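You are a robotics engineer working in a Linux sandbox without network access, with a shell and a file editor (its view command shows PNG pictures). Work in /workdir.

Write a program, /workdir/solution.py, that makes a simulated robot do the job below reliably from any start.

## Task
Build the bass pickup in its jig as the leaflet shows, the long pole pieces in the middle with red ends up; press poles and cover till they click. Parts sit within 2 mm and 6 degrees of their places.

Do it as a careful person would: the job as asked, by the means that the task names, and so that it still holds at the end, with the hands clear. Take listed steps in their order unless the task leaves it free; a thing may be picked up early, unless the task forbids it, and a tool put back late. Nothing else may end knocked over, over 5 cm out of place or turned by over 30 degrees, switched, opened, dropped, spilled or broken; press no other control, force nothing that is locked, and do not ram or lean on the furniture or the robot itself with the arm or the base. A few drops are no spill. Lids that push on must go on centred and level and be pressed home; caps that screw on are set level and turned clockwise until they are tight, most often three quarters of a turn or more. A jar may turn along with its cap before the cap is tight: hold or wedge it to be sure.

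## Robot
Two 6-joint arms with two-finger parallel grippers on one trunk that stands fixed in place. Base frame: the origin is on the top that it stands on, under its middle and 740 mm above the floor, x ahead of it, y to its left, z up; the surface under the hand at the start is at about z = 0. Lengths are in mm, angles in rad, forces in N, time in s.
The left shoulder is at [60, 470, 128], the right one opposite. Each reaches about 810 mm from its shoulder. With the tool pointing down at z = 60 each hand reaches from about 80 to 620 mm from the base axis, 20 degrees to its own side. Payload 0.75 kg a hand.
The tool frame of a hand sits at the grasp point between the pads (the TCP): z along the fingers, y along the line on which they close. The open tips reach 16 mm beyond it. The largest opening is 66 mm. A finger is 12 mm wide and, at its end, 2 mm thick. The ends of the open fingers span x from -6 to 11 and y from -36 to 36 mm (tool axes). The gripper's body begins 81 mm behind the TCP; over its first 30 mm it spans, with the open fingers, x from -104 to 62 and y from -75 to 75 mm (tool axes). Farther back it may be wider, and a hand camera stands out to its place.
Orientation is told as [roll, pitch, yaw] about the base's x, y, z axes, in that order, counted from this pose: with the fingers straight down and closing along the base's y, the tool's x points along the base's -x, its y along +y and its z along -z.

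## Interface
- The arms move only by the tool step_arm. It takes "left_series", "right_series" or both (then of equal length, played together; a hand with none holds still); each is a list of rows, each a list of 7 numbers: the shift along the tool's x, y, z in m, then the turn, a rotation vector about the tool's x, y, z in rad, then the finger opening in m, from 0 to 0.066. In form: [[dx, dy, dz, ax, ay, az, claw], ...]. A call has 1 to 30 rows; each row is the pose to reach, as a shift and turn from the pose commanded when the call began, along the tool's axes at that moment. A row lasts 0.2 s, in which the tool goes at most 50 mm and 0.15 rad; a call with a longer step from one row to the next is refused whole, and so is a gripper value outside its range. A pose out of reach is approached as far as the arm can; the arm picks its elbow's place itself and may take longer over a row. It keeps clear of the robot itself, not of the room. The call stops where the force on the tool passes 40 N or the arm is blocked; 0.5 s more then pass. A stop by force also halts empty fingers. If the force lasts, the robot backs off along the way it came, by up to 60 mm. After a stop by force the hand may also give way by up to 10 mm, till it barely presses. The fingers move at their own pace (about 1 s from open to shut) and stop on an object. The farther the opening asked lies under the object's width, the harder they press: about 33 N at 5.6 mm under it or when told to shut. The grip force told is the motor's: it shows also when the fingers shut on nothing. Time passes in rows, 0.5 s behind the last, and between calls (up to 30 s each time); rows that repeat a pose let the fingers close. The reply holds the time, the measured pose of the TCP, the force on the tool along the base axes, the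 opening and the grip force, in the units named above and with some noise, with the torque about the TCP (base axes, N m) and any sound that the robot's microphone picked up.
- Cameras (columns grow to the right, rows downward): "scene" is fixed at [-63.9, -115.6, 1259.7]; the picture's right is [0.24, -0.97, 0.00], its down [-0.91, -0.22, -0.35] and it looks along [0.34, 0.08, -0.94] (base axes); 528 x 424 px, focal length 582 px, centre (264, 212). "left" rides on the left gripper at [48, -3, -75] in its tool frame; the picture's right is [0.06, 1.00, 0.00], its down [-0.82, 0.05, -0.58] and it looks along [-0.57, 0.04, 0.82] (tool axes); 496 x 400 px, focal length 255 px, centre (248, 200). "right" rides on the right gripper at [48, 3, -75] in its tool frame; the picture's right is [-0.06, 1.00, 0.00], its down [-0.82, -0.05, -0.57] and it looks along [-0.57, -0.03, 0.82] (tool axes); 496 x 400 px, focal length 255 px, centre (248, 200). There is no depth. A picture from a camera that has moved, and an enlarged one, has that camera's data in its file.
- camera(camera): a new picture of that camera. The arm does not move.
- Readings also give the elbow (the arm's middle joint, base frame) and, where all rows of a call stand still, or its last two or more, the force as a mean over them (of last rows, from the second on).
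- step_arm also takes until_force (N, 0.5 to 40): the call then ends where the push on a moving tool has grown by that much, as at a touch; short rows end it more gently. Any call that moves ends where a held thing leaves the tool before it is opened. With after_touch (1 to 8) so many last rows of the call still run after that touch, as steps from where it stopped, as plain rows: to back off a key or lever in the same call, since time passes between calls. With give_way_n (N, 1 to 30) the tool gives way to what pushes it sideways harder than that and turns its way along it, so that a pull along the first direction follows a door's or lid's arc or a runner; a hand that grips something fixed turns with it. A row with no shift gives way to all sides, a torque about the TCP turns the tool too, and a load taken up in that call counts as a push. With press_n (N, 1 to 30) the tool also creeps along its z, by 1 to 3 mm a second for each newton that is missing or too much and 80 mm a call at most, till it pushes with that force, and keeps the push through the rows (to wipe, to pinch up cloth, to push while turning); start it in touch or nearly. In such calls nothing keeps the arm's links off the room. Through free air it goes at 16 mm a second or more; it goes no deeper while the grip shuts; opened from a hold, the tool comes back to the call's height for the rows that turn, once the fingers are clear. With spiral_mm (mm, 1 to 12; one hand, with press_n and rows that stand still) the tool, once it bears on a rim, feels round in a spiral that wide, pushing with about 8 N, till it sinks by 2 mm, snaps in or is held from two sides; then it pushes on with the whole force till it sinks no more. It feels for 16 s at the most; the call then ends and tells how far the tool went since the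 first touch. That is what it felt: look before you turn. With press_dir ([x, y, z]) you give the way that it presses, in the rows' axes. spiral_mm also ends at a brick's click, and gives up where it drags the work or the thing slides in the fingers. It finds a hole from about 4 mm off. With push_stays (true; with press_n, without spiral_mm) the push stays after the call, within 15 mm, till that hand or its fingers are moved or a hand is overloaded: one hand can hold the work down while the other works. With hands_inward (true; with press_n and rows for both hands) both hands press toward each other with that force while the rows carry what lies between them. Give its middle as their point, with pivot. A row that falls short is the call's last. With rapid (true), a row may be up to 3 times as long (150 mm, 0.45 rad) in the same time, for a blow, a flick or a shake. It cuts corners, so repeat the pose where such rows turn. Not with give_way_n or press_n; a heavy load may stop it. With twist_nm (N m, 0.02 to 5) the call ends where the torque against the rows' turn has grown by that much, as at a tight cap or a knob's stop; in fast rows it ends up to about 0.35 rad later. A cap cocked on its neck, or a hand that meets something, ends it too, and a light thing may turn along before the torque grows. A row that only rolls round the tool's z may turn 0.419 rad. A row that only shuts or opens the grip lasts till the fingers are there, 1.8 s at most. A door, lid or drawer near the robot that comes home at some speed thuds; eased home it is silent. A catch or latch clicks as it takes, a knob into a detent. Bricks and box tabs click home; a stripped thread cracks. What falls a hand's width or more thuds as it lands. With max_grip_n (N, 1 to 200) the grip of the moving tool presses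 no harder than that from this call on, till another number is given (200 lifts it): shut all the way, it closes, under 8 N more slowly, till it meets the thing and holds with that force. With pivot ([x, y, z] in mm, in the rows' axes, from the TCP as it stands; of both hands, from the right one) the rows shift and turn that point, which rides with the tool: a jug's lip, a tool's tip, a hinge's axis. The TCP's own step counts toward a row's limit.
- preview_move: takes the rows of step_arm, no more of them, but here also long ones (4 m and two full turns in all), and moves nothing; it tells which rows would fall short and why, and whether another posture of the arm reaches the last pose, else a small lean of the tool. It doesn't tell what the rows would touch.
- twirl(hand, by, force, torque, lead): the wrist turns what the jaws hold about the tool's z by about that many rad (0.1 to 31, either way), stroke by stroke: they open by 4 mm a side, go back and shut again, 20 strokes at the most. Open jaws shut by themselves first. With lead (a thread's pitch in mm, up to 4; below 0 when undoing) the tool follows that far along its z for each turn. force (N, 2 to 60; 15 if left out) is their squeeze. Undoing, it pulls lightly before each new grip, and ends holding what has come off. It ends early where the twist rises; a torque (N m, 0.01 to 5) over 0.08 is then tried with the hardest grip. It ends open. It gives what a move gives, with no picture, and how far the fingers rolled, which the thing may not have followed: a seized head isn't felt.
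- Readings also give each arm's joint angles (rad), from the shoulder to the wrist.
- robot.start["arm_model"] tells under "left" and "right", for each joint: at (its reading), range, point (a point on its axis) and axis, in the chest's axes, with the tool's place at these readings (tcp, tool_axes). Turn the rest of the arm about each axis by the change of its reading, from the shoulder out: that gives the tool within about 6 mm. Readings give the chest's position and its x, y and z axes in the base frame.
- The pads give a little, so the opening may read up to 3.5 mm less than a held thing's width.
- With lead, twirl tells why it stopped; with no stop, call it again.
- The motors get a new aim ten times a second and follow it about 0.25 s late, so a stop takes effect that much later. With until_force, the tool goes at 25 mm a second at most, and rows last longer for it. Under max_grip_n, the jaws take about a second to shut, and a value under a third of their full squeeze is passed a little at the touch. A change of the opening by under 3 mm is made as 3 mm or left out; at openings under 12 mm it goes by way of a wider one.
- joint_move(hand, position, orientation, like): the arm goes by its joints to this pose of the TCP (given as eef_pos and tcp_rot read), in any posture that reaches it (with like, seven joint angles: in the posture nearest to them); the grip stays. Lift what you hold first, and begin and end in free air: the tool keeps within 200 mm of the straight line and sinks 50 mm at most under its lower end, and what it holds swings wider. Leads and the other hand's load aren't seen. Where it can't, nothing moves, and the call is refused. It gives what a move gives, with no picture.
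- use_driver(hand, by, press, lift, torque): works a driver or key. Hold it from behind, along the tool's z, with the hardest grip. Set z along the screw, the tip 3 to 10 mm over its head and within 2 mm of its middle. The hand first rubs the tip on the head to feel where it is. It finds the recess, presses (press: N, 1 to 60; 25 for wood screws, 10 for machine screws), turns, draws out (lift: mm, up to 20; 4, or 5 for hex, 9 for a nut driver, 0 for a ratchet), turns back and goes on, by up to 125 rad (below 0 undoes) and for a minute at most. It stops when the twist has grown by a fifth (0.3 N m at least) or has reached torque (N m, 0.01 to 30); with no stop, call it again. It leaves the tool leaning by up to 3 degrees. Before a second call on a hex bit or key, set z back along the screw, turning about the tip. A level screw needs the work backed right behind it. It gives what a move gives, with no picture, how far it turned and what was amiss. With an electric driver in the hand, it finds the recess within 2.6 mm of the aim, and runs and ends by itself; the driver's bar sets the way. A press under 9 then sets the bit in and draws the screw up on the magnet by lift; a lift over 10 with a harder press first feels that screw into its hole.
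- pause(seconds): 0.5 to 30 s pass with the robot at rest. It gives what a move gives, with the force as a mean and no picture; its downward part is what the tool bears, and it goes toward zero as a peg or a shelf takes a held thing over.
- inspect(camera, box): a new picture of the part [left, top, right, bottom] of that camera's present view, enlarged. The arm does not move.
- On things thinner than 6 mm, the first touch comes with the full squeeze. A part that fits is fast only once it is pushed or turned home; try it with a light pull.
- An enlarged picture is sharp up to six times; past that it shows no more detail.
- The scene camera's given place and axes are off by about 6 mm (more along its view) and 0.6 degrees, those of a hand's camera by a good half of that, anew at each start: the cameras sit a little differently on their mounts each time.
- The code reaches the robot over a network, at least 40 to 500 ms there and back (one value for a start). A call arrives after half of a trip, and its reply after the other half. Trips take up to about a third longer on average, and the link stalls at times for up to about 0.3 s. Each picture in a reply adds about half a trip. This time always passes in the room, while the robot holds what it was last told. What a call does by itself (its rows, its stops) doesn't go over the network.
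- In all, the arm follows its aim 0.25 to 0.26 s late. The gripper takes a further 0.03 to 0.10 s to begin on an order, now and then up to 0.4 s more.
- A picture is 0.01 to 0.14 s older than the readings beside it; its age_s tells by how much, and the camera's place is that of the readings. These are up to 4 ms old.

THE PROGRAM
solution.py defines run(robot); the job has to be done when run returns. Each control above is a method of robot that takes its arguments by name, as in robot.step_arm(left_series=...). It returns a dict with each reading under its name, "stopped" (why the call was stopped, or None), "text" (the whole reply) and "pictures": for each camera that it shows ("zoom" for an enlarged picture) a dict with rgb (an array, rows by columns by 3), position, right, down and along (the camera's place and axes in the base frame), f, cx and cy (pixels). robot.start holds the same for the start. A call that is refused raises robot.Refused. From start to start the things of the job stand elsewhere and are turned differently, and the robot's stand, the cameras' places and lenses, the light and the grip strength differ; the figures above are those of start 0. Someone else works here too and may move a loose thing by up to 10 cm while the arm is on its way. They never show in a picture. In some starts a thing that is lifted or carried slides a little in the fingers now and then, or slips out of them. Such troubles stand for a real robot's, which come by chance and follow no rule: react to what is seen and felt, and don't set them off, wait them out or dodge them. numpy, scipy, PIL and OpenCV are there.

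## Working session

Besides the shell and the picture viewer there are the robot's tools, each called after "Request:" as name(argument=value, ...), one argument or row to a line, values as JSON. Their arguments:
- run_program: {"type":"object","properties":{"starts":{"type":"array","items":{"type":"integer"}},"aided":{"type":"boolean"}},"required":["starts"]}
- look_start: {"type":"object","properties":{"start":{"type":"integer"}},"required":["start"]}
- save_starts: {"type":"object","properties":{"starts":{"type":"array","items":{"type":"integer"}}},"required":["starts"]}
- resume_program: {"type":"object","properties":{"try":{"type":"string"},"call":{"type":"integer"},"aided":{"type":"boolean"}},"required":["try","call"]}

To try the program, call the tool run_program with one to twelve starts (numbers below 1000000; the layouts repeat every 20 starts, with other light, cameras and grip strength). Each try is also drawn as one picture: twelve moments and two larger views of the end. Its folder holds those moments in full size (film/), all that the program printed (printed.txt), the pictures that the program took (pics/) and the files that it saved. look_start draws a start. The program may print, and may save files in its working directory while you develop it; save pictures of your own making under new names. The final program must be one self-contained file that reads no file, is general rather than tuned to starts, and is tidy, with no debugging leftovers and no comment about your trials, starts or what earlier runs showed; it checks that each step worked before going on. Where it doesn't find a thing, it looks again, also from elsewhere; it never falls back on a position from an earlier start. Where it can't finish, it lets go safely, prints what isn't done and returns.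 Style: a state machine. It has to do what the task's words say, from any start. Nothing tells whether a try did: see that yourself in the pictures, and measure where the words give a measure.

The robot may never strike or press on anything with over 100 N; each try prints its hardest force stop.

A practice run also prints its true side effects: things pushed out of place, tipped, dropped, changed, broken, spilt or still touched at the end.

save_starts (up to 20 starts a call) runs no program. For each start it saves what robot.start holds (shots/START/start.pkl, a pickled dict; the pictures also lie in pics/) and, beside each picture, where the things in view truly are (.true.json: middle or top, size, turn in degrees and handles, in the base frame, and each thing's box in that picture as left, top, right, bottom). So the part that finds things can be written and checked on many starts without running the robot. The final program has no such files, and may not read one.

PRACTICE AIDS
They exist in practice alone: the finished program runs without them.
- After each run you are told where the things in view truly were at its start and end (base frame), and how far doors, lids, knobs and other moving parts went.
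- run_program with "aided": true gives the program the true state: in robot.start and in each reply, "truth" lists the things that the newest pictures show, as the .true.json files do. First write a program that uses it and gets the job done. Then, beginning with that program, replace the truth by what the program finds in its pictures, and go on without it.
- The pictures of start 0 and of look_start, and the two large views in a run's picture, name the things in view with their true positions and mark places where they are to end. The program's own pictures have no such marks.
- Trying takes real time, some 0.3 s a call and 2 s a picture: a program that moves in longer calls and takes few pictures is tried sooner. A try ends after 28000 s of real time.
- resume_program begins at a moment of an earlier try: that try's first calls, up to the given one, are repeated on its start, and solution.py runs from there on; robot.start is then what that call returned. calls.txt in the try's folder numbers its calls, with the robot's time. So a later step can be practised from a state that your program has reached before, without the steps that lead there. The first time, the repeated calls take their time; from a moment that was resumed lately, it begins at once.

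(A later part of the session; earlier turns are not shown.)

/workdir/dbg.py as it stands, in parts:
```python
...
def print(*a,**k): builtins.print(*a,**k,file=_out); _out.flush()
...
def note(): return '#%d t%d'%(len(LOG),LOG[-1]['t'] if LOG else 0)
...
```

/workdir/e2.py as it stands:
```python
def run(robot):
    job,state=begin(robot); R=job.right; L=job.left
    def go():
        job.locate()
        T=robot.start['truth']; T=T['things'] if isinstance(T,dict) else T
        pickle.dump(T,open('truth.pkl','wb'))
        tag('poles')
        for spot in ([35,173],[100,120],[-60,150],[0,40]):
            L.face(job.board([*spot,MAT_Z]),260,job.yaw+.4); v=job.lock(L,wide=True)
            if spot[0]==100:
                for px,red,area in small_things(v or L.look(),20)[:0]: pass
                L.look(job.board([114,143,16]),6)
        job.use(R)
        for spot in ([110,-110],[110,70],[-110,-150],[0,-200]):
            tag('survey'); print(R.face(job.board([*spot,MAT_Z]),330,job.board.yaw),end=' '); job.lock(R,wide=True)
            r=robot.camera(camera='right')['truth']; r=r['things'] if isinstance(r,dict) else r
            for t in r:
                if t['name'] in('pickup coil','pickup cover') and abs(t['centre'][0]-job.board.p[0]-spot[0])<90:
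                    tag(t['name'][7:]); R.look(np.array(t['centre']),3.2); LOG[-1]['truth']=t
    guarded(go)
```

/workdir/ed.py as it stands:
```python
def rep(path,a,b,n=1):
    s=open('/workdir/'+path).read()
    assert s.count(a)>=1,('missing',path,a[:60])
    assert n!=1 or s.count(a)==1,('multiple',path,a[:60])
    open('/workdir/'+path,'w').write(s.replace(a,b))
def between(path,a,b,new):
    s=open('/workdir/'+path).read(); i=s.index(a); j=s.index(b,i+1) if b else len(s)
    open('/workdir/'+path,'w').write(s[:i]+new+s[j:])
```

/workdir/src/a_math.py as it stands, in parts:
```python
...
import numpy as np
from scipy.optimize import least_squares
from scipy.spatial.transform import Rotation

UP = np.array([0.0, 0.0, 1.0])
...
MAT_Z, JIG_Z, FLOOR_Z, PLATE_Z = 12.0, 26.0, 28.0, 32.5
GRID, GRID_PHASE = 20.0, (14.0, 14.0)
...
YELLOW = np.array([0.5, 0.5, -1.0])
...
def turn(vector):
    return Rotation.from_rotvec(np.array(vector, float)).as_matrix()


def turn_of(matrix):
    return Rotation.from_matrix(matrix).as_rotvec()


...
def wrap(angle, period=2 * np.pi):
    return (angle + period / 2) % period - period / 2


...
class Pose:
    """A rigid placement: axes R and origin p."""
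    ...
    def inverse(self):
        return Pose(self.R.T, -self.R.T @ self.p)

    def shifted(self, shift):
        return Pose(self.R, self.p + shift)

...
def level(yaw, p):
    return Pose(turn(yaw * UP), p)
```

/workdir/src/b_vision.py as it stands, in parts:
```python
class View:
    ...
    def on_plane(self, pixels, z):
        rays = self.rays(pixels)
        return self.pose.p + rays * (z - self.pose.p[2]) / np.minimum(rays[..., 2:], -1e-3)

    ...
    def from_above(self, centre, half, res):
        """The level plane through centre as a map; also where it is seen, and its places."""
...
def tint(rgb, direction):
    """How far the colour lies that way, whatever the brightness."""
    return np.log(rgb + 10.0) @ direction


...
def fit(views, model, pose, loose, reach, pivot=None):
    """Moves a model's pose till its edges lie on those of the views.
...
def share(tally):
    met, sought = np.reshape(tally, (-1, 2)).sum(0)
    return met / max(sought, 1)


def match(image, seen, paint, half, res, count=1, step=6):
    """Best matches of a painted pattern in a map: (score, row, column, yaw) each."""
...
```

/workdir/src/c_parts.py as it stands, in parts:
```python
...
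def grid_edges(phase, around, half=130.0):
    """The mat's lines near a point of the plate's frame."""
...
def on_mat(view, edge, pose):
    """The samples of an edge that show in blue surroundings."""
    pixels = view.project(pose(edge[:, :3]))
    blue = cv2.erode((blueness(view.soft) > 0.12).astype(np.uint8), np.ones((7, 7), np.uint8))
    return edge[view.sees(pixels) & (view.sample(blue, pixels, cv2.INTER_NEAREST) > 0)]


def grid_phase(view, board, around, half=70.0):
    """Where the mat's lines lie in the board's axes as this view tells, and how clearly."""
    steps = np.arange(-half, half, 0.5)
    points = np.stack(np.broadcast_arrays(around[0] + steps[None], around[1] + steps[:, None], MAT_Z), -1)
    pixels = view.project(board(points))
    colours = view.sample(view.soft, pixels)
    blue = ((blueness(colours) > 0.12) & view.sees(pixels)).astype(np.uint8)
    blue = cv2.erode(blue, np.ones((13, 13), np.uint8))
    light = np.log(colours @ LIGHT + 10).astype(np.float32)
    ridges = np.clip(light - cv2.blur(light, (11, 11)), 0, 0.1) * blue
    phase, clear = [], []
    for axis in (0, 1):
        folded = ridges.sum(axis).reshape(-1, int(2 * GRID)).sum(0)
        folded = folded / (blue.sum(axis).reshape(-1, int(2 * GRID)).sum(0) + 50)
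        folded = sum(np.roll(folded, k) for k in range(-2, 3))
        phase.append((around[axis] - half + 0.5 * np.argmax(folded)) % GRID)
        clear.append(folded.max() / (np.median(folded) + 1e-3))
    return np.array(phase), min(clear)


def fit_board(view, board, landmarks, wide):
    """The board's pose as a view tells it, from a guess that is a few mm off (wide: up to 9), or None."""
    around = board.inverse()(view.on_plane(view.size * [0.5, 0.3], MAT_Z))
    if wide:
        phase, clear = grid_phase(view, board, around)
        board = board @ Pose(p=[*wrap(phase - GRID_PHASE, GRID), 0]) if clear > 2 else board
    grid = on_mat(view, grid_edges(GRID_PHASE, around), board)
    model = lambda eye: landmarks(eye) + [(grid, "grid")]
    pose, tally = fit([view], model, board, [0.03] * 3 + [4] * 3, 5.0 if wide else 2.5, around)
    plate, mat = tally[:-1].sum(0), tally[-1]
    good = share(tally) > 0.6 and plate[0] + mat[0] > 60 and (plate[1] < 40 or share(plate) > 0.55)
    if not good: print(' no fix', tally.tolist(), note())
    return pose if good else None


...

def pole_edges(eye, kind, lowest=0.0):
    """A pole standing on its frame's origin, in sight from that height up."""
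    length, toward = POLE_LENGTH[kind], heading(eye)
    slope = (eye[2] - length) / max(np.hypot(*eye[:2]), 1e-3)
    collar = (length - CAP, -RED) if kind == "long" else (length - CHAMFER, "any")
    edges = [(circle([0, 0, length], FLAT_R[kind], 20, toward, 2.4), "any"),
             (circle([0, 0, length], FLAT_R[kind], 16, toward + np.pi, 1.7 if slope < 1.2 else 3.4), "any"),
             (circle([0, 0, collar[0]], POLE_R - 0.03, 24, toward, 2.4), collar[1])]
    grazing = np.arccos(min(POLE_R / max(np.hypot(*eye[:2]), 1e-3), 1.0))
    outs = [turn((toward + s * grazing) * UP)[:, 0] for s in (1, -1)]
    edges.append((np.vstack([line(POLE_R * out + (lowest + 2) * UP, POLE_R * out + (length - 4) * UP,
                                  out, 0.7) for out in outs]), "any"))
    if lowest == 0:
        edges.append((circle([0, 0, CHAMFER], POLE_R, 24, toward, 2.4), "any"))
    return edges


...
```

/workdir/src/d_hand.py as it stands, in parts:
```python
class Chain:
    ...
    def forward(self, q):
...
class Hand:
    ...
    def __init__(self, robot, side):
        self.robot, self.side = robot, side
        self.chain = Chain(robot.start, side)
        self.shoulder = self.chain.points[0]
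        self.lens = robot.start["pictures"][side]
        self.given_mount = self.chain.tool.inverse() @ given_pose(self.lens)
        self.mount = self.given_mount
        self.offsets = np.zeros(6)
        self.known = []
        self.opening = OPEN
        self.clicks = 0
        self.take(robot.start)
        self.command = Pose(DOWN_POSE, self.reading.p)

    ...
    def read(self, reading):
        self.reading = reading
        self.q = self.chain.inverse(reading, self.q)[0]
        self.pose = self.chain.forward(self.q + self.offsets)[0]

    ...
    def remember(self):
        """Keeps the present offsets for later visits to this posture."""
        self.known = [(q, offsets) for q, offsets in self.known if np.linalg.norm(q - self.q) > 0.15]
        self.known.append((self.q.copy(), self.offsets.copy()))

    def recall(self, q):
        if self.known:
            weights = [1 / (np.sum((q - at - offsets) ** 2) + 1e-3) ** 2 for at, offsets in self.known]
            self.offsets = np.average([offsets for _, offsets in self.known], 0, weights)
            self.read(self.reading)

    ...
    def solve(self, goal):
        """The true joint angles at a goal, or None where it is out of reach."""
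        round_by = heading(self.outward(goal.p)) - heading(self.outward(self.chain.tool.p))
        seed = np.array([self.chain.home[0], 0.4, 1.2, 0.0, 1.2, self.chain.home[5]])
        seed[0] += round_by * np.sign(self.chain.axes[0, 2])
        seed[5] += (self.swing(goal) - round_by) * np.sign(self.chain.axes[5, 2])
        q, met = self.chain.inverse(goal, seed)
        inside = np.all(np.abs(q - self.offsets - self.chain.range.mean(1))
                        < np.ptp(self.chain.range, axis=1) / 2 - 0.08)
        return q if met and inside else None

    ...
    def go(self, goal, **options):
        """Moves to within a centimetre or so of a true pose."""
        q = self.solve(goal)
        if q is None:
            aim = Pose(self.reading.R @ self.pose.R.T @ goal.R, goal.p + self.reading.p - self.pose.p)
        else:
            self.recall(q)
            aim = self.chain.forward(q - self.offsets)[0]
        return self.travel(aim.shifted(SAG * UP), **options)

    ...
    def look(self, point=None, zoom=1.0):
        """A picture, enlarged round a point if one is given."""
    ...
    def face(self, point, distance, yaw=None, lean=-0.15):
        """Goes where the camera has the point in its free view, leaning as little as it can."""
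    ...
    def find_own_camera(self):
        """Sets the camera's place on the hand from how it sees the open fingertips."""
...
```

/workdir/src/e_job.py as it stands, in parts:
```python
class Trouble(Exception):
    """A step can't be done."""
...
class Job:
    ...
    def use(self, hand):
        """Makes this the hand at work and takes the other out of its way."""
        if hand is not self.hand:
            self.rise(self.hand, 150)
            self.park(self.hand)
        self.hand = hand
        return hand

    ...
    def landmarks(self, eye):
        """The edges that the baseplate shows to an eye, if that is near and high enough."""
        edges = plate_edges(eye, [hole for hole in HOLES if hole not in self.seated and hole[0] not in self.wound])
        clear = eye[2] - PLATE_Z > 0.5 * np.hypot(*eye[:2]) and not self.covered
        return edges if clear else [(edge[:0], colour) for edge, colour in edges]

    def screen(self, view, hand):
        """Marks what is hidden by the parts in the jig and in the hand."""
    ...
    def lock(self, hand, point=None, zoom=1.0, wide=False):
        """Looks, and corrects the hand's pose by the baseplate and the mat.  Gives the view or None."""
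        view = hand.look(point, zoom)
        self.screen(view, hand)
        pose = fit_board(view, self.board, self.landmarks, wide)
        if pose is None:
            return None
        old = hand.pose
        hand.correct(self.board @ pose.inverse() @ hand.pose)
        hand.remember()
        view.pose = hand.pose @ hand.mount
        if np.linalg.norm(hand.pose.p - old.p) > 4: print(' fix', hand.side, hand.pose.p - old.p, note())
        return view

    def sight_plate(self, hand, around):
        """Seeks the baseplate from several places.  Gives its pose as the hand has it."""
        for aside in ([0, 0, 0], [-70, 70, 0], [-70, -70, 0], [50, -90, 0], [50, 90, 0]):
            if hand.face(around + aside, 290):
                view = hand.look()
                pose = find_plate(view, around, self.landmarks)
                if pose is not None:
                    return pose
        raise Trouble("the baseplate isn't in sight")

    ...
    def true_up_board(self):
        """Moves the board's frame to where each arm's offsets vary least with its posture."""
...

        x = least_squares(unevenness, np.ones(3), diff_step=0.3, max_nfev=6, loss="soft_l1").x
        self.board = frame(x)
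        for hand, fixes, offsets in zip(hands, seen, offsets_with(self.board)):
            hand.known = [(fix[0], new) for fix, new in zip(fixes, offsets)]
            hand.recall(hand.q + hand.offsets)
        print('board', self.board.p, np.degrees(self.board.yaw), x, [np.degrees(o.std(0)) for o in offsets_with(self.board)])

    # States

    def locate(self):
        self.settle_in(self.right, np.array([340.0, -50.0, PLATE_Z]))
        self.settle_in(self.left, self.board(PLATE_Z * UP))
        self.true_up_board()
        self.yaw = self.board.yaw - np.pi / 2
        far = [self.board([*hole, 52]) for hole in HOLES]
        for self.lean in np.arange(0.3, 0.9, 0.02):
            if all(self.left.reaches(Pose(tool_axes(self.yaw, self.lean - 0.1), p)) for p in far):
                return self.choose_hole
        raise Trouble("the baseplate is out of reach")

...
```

```bash
cd /workdir && python3 - <<'E'
from ed import *
rep('src/d_hand.py','''        self.offsets = np.zeros(6)
        self.known = []
''','''        self.offsets, self.base, self.fixed_at = np.zeros(6), np.zeros(3), np.zeros(6)
        self.doubt = np.diag([0.04] * 6 + [15.0, 15.0, 4.0]) ** 2
''')
between('src/d_hand.py','        self.pose = self.chain.forward(self.q + self.offsets)[0]','    # Reach','''        self.pose = self.chain.forward(self.q + self.offsets)[0].shifted(self.base)

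    def correct(self, pose):
        """Takes this as the tool's true pose.

        A Kalman filter puts the difference down to the joints' offsets and the arm's base.
        """
        self.doubt += (np.linalg.norm(self.q - self.fixed_at) + 0.3) * np.diag([0.002] * 6 + [1.0] * 3) ** 2
        self.fixed_at = self.q.copy()
        for _ in range(3):
            H = np.hstack([self.chain.forward(self.q + self.offsets)[1], np.eye(6, 3)])
            gain = self.doubt @ H.T @ np.linalg.inv(H @ self.doubt @ H.T)
            change = gain @ np.r_[pose.p - self.pose.p, turn_of(pose.R @ self.pose.R.T)]
            self.offsets, self.base = self.offsets + change[:6], self.base + change[6:]
            self.read(self.reading)
        self.doubt -= gain @ H @ self.doubt

''')
rep('src/d_hand.py','q, met = self.chain.inverse(goal, seed)','q, met = self.chain.inverse(goal.shifted(-self.base), seed)')
rep('src/d_hand.py','            self.recall(q)\n','')
between('src/c_parts.py','def fit_board(','def pole_edges','''def fit_board(view, board, landmarks, around, half, tilt, reach):
    """The board's pose as the baseplate and the mat round a point tell it, or None."""
    grid = on_mat(view, grid_edges(GRID_PHASE, around, half), board)
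    model = lambda eye: landmarks(eye) + [(grid, "grid")]
    pose, tally = fit([view], model, board, [tilt] * 3 + [4, 4, 6], reach, around)
    plate, mat = tally[:-1].sum(0), tally[-1]
    good = share(tally) > 0.6 and plate[0] + mat[0] > 60 and (plate[1] < 40 or share(plate) > 0.5)
    if not good: print(' no fix', tally.tolist(), note())
    return pose if good else None


def track_board(view, board, landmarks, wide):
    """The board's pose, from a guess that is 2 mm off (wide: up to 9 mm), or None."""
    around = board.inverse()(view.on_plane(view.size * [0.5, 0.3], MAT_Z))
    guesses = [board]
    if wide:
        guesses.insert(0, board @ Pose(p=[*wrap(grid_phase(view, board, around) - GRID_PHASE, GRID), 0]))
    for guess in guesses:
        pose = fit_board(view, guess, landmarks, around, 130, 0.03, 4.5 if wide else 2.5)
        if pose is not None:
            return pose
    return None


def find_board(view, around, landmarks):
    """The board's pose, with its baseplate anywhere near a place, or None."""
    res, middle = 0.7, PLATE_Z * UP
    image, seen, places = view.from_above([around[0], around[1], PLATE_Z - 2], (200, 260), res)
    if seen.sum() < 5000:
        return None
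    for score, row, column, yaw in match(tint(image, YELLOW), seen, paint_plate, (50, 80), res, 2):
        if score > 0.35:
            pose = level(wrap(yaw, np.pi), places[row, column] * [1, 1, 0])
            pose = fit([view], landmarks, pose, [0.05] * 3 + [8, 8, 15], 4.0, middle)[0]
            for half in (85, 150):
                pose = pose and fit_board(view, pose, landmarks, middle, half, 0.08, 3.5)
            if pose is not None:
                return pose
    return None


''')
rep('src/c_parts.py','as this view tells, and how clearly."""','as this view tells."""')
rep('src/c_parts.py','    phase, clear = [], []\n','    phase = []\n')
between('src/c_parts.py','        clear.append(','def fit_board','    return np.array(phase)\n\n\n')
rep('src/e_job.py','pose = fit_board(view, self.board, self.landmarks, wide)','pose = track_board(view, self.board, self.landmarks, wide)')
rep('src/e_job.py','        hand.remember()\n','')
between('src/e_job.py','    def sight_plate(','    # States','''    def sight_board(self, hand, around):
        """Seeks the baseplate from several places.  Gives the board's pose as the hand has it."""
        for aside in ([0, 0, 0], [-70, 70, 0], [-70, -70, 0], [50, -90, 0], [50, 90, 0]):
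            if hand.face(around + aside, 270):
                view = hand.look()
                self.screen(view, hand)
                pose = find_board(view, around, self.landmarks)
                if pose is not None:
                    return pose
        raise Trouble("the baseplate isn't in sight")

    def settle_in(self, hand, around):
        """Ties a hand and its camera to the board; the first hand sets the board's frame."""
        self.use(hand)
        side = np.sign(hand.shoulder[1])
        for aside in ([-30, 120, 0], [40, 170, 0], [-80, 200, 0]):
            hand.face(around + np.multiply(aside, [1, side, 1]), 220, lean=0.0)
            if hand.find_own_camera():
                break
        pose = self.sight_board(hand, around)
        if self.board is None:
            arm = turn(pose.yaw * UP) @ pose.inverse()(hand.pose.p)
            self.board = level(pose.yaw, (hand.pose.p - arm) * [1, 1, 0])
        hand.correct(self.board @ pose.inverse() @ hand.pose)
        for spot, distance in (([0, 0], 190), ([-50, 50], 200), ([0, 90], 200), ([60, 110], 200)):
            hand.face(self.board([spot[0], side * spot[1], MAT_Z]), distance)
            self.lock(hand, wide=True)

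''')
rep('src/e_job.py','        self.true_up_board()\n',"        print('board', self.board.p, np.degrees(self.board.yaw), self.left.base, self.right.base)\n")
rep('src/a_math.py','from scipy.optimize import least_squares\n','')
rep('src/e_job.py','np.linalg.norm(hand.pose.p - old.p) > 4:','np.linalg.norm(hand.pose.p - old.p) > 3:')
E
./build.sh dbg.py e2.py
```

```text
(no output)
```

Request:
run_program(
  starts=[2,5,10,14,17,18],
  aided=true,
)

```text
start 2: the program ran to its end; ended at 50 s after 54 calls; force stops 0; side effects: none; picture: runs/017_start2/film.png
truly, at the start (base frame, mm): pickup coil middle [426.0, -265.0, 18.0], turned 57.0 degrees; pickup coil middle [522.0, -209.0, 6.0], turned 91.0 degrees; short pole piece middle [380.0, 165.0, 23.0], turned -90.0 degrees; long pole piece middle [425.0, 165.0, 25.0], turned -90.0 degrees; long pole piece middle [335.0, 165.0, 25.0], turned -90.0 degrees; short pole piece middle [380.0, 81.0, 23.0], turned -90.0 degrees; short pole piece middle [425.0, 81.0, 23.0], turned -90.0 degrees; long pole piece middle [380.0, 123.0, 25.0], turned -90.0 degrees; long pole piece middle [425.0, 123.0, 25.0], turned -90.0 degrees; short pole piece middle [335.0, 123.0, 23.0], turned -90.0 degrees; pickup cover middle [227.0, -237.0, 22.0], turned 59.0 degrees; pickup baseplate middle [345.0, -50.0, 29.0], turned -90.0 degrees; pickup project board middle [365.0, -50.0, 16.0], turned -90.0 degrees; pickup leaflet middle [640.0, -34.0, 133.0], turned -90.0 degrees; tour t-shirt middle [364.0, 436.0, 35.0], its own corners (two of the hem, then the upper outer ends) [[388.0, 376.0, 1.0], [341.0, 427.0, 1.0], [375.0, 542.0, 1.0], [403.0, 461.0, 1.0]], the middle of its top edge [386.0, 452.0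, 77.0], 17% lying open
truly, at the end (base frame, mm): pickup coil middle [426.0, -265.0, 18.0], turned 57.0 degrees; pickup coil middle [522.0, -209.0, 6.0], turned 91.0 degrees; short pole piece middle [380.0, 81.0, 23.0], turned -90.0 degrees; short pole piece middle [425.0, 81.0, 23.0], turned -90.0 degrees; pickup cover middle [227.0, -237.0, 22.0], turned 59.0 degrees; tour t-shirt middle [364.0, 436.0, 35.0], its own corners (two of the hem, then the upper outer ends) [[388.0, 376.0, 1.0], [341.0, 427.0, 1.0], [375.0, 542.0, 1.0], [403.0, 461.0, 1.0]], the middle of its top edge [386.0, 452.0, 77.0], 17% lying open; pickup baseplate middle [345.0, -50.0, 29.0], turned -90.0 degrees; pickup project board middle [365.0, -50.0, 16.0], turned -90.0 degrees; orange patch plug middle [328.0, -489.0, 7.0], turned 11.0 degrees; orange patch plug middle [292.0, -489.0, 7.0], turned 172.0 degrees; red patch plug middle [253.0, -489.0, 7.0], turned 8.0 degrees; pickup leaflet middle [640.0, -34.0, 133.0], turned -90.0 degrees; orange patch lead middle [310.0, -600.0, 3.0]

start 5: the program ran to its end; ended at 76 s after 54 calls; force stops 0; side effects: none; picture: runs/017_start5/film.png
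truly, at the start (base frame, mm): pickup coil middle [452.0, 27.0, 18.0], turned 11.0 degrees; pickup coil middle [468.0, -190.0, 18.0], turned 105.0 degrees; short pole piece middle [380.0, 215.0, 23.0], turned -90.0 degrees; long pole piece middle [425.0, 215.0, 25.0], turned -90.0 degrees; long pole piece middle [335.0, 215.0, 25.0], turned -90.0 degrees; short pole piece middle [380.0, 131.0, 23.0], turned -90.0 degrees; short pole piece middle [425.0, 131.0, 23.0], turned -90.0 degrees; long pole piece middle [380.0, 173.0, 25.0], turned -90.0 degrees; long pole piece middle [425.0, 173.0, 25.0], turned -90.0 degrees; short pole piece middle [335.0, 173.0, 23.0], turned -90.0 degrees; pickup cover middle [205.0, -116.0, 18.0], turned 111.0 degrees; pickup baseplate middle [345.0, 0.0, 29.0], turned -90.0 degrees; pickup project board middle [365.0, 0.0, 16.0], turned -90.0 degrees; tour t-shirt middle [364.0, 486.0, 35.0], its own corners (two of the hem, then the upper outer ends) [[388.0, 426.0, 1.0], [341.0, 477.0, 1.0], [375.0, 592.0, 1.0], [403.0, 510.0, 1.0]], the middle of its top edge [386.0, 502.0, 77.0], 17% lying open; pickup leaflet middle [636.0, -20.0, 133.0], turned -90.0 degrees; orange patch plug middle [328.0, -439.0, 7.0], turned 11.0 degrees
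truly, at the end (base frame, mm): pickup coil middle [452.0, 27.0, 18.0], turned 11.0 degrees; pickup coil middle [468.0, -190.0, 18.0], turned 105.0 degrees; short pole piece middle [380.0, 215.0, 23.0], turned -90.0 degrees; long pole piece middle [425.0, 215.0, 25.0], turned -90.0 degrees; long pole piece middle [335.0, 215.0, 25.0], turned -90.0 degrees; short pole piece middle [380.0, 131.0, 23.0], turned -90.0 degrees; short pole piece middle [425.0, 131.0, 23.0], turned -90.0 degrees; long pole piece middle [380.0, 173.0, 25.0], turned -90.0 degrees; long pole piece middle [425.0, 173.0, 25.0], turned -90.0 degrees; short pole piece middle [335.0, 173.0, 23.0], turned -90.0 degrees; pickup cover middle [205.0, -116.0, 18.0], turned 111.0 degrees; pickup baseplate middle [345.0, 0.0, 29.0], turned -90.0 degrees; pickup project board middle [365.0, 0.0, 16.0], turned -90.0 degrees; orange patch plug middle [328.0, -439.0, 7.0], turned 11.0 degrees; orange patch plug middle [292.0, -439.0, 7.0], turned 172.0 degrees; red patch plug middle [253.0, -439.0, 7.0], turned 8.0 degrees

start 10: the program ran to its end; ended at 59 s after 58 calls; force stops 0; side effects: none; picture: runs/017_start10/film.png
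truly, at the start (base frame, mm): pickup coil middle [487.0, -133.0, 18.0], turned 127.0 degrees; pickup coil middle [468.0, 90.0, 18.0], turned 100.0 degrees; short pole piece middle [380.0, 165.0, 23.0], turned -90.0 degrees; long pole piece middle [425.0, 165.0, 25.0], turned -90.0 degrees; long pole piece middle [335.0, 165.0, 25.0], turned -90.0 degrees; short pole piece middle [380.0, 81.0, 23.0], turned -90.0 degrees; short pole piece middle [425.0, 81.0, 23.0], turned -90.0 degrees; long pole piece middle [380.0, 123.0, 25.0], turned -90.0 degrees; long pole piece middle [425.0, 123.0, 25.0], turned -90.0 degrees; short pole piece middle [335.0, 123.0, 23.0], turned -90.0 degrees; pickup cover middle [228.0, -174.0, 22.0], turned -169.0 degrees; pickup baseplate middle [345.0, -50.0, 29.0], turned -90.0 degrees; pickup project board middle [365.0, -50.0, 16.0], turned -90.0 degrees; pickup leaflet middle [635.0, -50.0, 133.0], turned -90.0 degrees; tour t-shirt middle [364.0, 436.0, 35.0], its own corners (two of the hem, then the upper outer ends) [[388.0, 376.0, 1.0], [341.0, 427.0, 1.0], [375.0, 542.0, 1.0], [403.0, 460.0, 1.0]], the middle of its top edge [386.0, 452.0, 77.0], 17% lying open; orange patch plug middle [328.0, -489.0, 7.0], turned 11.0 degrees
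truly, at the end (base frame, mm): pickup coil middle [487.0, -133.0, 18.0], turned 127.0 degrees; pickup coil middle [468.0, 90.0, 18.0], turned 100.0 degrees; long pole piece middle [335.0, 165.0, 25.0], turned -90.0 degrees; short pole piece middle [380.0, 81.0, 23.0], turned -90.0 degrees; short pole piece middle [425.0, 81.0, 23.0], turned -90.0 degrees; pickup cover middle [228.0, -174.0, 22.0], turned -169.0 degrees; pickup baseplate middle [345.0, -50.0, 29.0], turned -90.0 degrees; pickup project board middle [365.0, -50.0, 16.0], turned -90.0 degrees; orange patch plug middle [328.0, -489.0, 7.0], turned 11.0 degrees; orange patch plug middle [292.0, -489.0, 7.0], turned 172.0 degrees; red patch plug middle [253.0, -489.0, 7.0], turned 8.0 degrees; red patch plug middle [217.0, -489.0, 7.0], turned 155.0 degrees; pickup leaflet middle [635.0, -50.0, 133.0], turned -90.0 degrees; orange patch lead middle [310.0, -600.0, 3.0]; red patch lead middle [235.0, -600.0, 3.0]

start 14: the program ran to its end; ended at 58 s after 54 calls; force stops 0; side effects: none; picture: runs/017_start14/film.png
truly, at the start (base frame, mm): pickup coil middle [483.0, 96.0, 18.0], turned 126.0 degrees; pickup coil middle [489.0, -98.0, 18.0], turned -48.0 degrees; short pole piece middle [380.0, 165.0, 23.0], turned -90.0 degrees; long pole piece middle [425.0, 165.0, 25.0], turned -90.0 degrees; long pole piece middle [335.0, 165.0, 25.0], turned -90.0 degrees; short pole piece middle [380.0, 81.0, 23.0], turned -90.0 degrees; short pole piece middle [425.0, 81.0, 23.0], turned -90.0 degrees; long pole piece middle [380.0, 123.0, 25.0], turned -90.0 degrees; long pole piece middle [425.0, 123.0, 25.0], turned -90.0 degrees; short pole piece middle [335.0, 123.0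, 23.0], turned -90.0 degrees; pickup cover middle [261.0, -304.0, 22.0], turned -102.0 degrees; pickup baseplate middle [345.0, -50.0, 29.0], turned -90.0 degrees; pickup project board middle [365.0, -50.0, 16.0], turned -90.0 degrees; pickup leaflet middle [635.0, -50.0, 133.0], turned -90.0 degrees; tour t-shirt middle [364.0, 436.0, 35.0], its own corners (two of the hem, then the upper outer ends) [[388.0, 376.0, 1.0], [341.0, 427.0, 1.0], [375.0, 542.0, 1.0], [403.0, 460.0, 1.0]], the middle of its top edge [386.0, 452.0, 77.0], 17% lying open
truly, at the end (base frame, mm): pickup coil middle [483.0, 96.0, 18.0], turned 126.0 degrees; pickup coil middle [489.0, -98.0, 18.0], turned -48.0 degrees; short pole piece middle [380.0, 165.0, 23.0], turned -90.0 degrees; long pole piece middle [425.0, 165.0, 25.0], turned -90.0 degrees; long pole piece middle [335.0, 165.0, 25.0], turned -90.0 degrees; short pole piece middle [380.0, 81.0, 23.0], turned -90.0 degrees; short pole piece middle [425.0, 81.0, 23.0], turned -90.0 degrees; long pole piece middle [380.0, 123.0, 25.0], turned -90.0 degrees; long pole piece middle [425.0, 123.0, 25.0], turned -90.0 degrees; short pole piece middle [335.0, 123.0, 23.0], turned -90.0 degrees; pickup cover middle [261.0, -304.0, 22.0], turned -102.0 degrees; tour t-shirt middle [364.0, 436.0, 35.0], its own corners (two of the hem, then the upper outer ends) [[388.0, 376.0, 1.0], [341.0, 427.0, 1.0], [375.0, 542.0, 1.0], [403.0, 460.0, 1.0]], the middle of its top edge [386.0, 452.0, 77.0], 17% lying open; pickup baseplate middle [345.0, -50.0, 29.0], turned -90.0 degrees; pickup project board middle [365.0, -50.0, 16.0], turned -90.0 degrees; orange patch plug middle [328.0, -489.0, 7.0], turned 11.0 degrees; orange patch plug middle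 [292.0, -489.0, 7.0], turned 172.0 degrees

start 17: the program ran to its end; ended at 59 s after 53 calls; force stops 0; side effects: none; picture: runs/017_start17/film.png
truly, at the start (base frame, mm): pickup coil middle [471.0, -142.0, 18.0], turned -133.0 degrees; pickup coil middle [448.0, -261.0, 18.0], turned 12.0 degrees; short pole piece middle [380.0, 165.0, 23.0], turned -90.0 degrees; long pole piece middle [425.0, 165.0, 25.0], turned -90.0 degrees; long pole piece middle [335.0, 165.0, 25.0], turned -90.0 degrees; short pole piece middle [380.0, 81.0, 23.0], turned -90.0 degrees; short pole piece middle [425.0, 81.0, 23.0], turned -90.0 degrees; long pole piece middle [380.0, 123.0, 25.0], turned -90.0 degrees; long pole piece middle [459.0, 93.0, 17.0], turned -18.0 degrees; short pole piece middle [335.0, 123.0, 23.0], turned -90.0 degrees; pickup cover middle [205.0, -245.0, 17.0], turned 88.0 degrees; pickup baseplate middle [345.0, -50.0, 29.0], turned -90.0 degrees; pickup project board middle [365.0, -50.0, 16.0], turned -90.0 degrees; tour t-shirt middle [364.0, 436.0, 35.0], its own corners (two of the hem, then the upper outer ends) [[388.0, 376.0, 1.0], [341.0, 427.0, 1.0], [375.0, 542.0, 1.0], [403.0, 460.0, 1.0]], the middle of its top edge [386.0, 452.0, 77.0], 17% lying open; pickup leaflet middle [641.0, -78.0, 133.0], turned -89.0 degrees
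truly, at the end (base frame, mm): pickup coil middle [471.0, -142.0, 18.0], turned -133.0 degrees; pickup coil middle [448.0, -261.0, 18.0], turned 12.0 degrees; short pole piece middle [380.0, 165.0, 23.0], turned -90.0 degrees; long pole piece middle [425.0, 165.0, 25.0], turned -90.0 degrees; long pole piece middle [335.0, 165.0, 25.0], turned -90.0 degrees; short pole piece middle [380.0, 81.0, 23.0], turned -90.0 degrees; short pole piece middle [425.0, 81.0, 23.0], turned -90.0 degrees; long pole piece middle [380.0, 123.0, 25.0], turned -90.0 degrees; long pole piece middle [459.0, 93.0, 17.0], turned -18.0 degrees; short pole piece middle [335.0, 123.0, 23.0], turned -90.0 degrees; pickup cover middle [205.0, -245.0, 17.0], turned 88.0 degrees; pickup baseplate middle [345.0, -50.0, 29.0], turned -90.0 degrees; pickup project board middle [365.0, -50.0, 16.0], turned -90.0 degrees; orange patch plug middle [328.0, -489.0, 7.0], turned 11.0 degrees; orange patch plug middle [292.0, -489.0, 7.0], turned 172.0 degrees; red patch plug middle [253.0, -489.0, 7.0], turned 8.0 degrees

start 18: the program ran to its end; ended at 65 s after 56 calls; force stops 0; side effects: none; picture: runs/017_start18/film.png
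truly, at the start (base frame, mm): pickup coil middle [432.0, -126.0, 18.0], turned -110.0 degrees; pickup coil middle [358.0, -309.0, 18.0], turned -153.0 degrees; short pole piece middle [330.0, 115.0, 23.0], turned -90.0 degrees; long pole piece middle [375.0, 115.0, 25.0], turned -90.0 degrees; long pole piece middle [285.0, 115.0, 25.0], turned -90.0 degrees; short pole piece middle [330.0, 31.0, 23.0], turned -90.0 degrees; short pole piece middle [375.0, 31.0, 23.0], turned -90.0 degrees; long pole piece middle [330.0, 73.0, 25.0], turned -90.0 degrees; long pole piece middle [375.0, 73.0, 25.0], turned -90.0 degrees; short pole piece middle [285.0, 73.0, 23.0], turned -90.0 degrees; pickup cover middle [235.0, -367.0, 20.0], turned -88.0 degrees; pickup baseplate middle [295.0, -100.0, 29.0], turned -90.0 degrees; pickup project board middle [315.0, -100.0, 16.0], turned -90.0 degrees; pickup leaflet middle [588.0, -174.0, 133.0], turned -91.0 degrees; tour t-shirt middle [314.0, 386.0, 35.0], its own corners (two of the hem, then the upper outer ends) [[338.0, 326.0, 1.0], [291.0, 377.0, 1.0], [325.0, 492.0, 1.0], [353.0, 410.0, 1.0]], the middle of its top edge [336.0, 402.0, 77.0], 17% lying open
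truly, at the end (base frame, mm): pickup coil middle [432.0, -126.0, 18.0], turned -110.0 degrees; pickup coil middle [358.0, -309.0, 18.0], turned -153.0 degrees; short pole piece middle [330.0, 115.0, 23.0], turned -90.0 degrees; long pole piece middle [375.0, 115.0, 25.0], turned -90.0 degrees; long pole piece middle [285.0, 115.0, 25.0], turned -90.0 degrees; short pole piece middle [330.0, 31.0, 23.0], turned -90.0 degrees; short pole piece middle [375.0, 31.0, 23.0], turned -90.0 degrees; long pole piece middle [330.0, 73.0, 25.0], turned -90.0 degrees; long pole piece middle [375.0, 73.0, 25.0], turned -90.0 degrees; short pole piece middle [285.0, 73.0, 23.0], turned -90.0 degrees; pickup cover middle [235.0, -367.0, 20.0], turned -88.0 degrees; tour t-shirt middle [314.0, 386.0, 35.0], its own corners (two of the hem, then the upper outer ends) [[338.0, 326.0, 1.0], [291.0, 377.0, 1.0], [325.0, 492.0, 1.0], [353.0, 410.0, 1.0]], the middle of its top edge [336.0, 402.0, 77.0], 17% lying open; pickup baseplate middle [295.0, -100.0, 29.0], turned -90.0 degrees; pickup project board middle [315.0, -100.0, 16.0], turned -90.0 degrees; pickup leaflet middle [588.0, -174.0, 133.0], turned -91.0 degrees; orange patch plug middle [278.0, -539.0, 7.0], turned 11.0 degrees
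```

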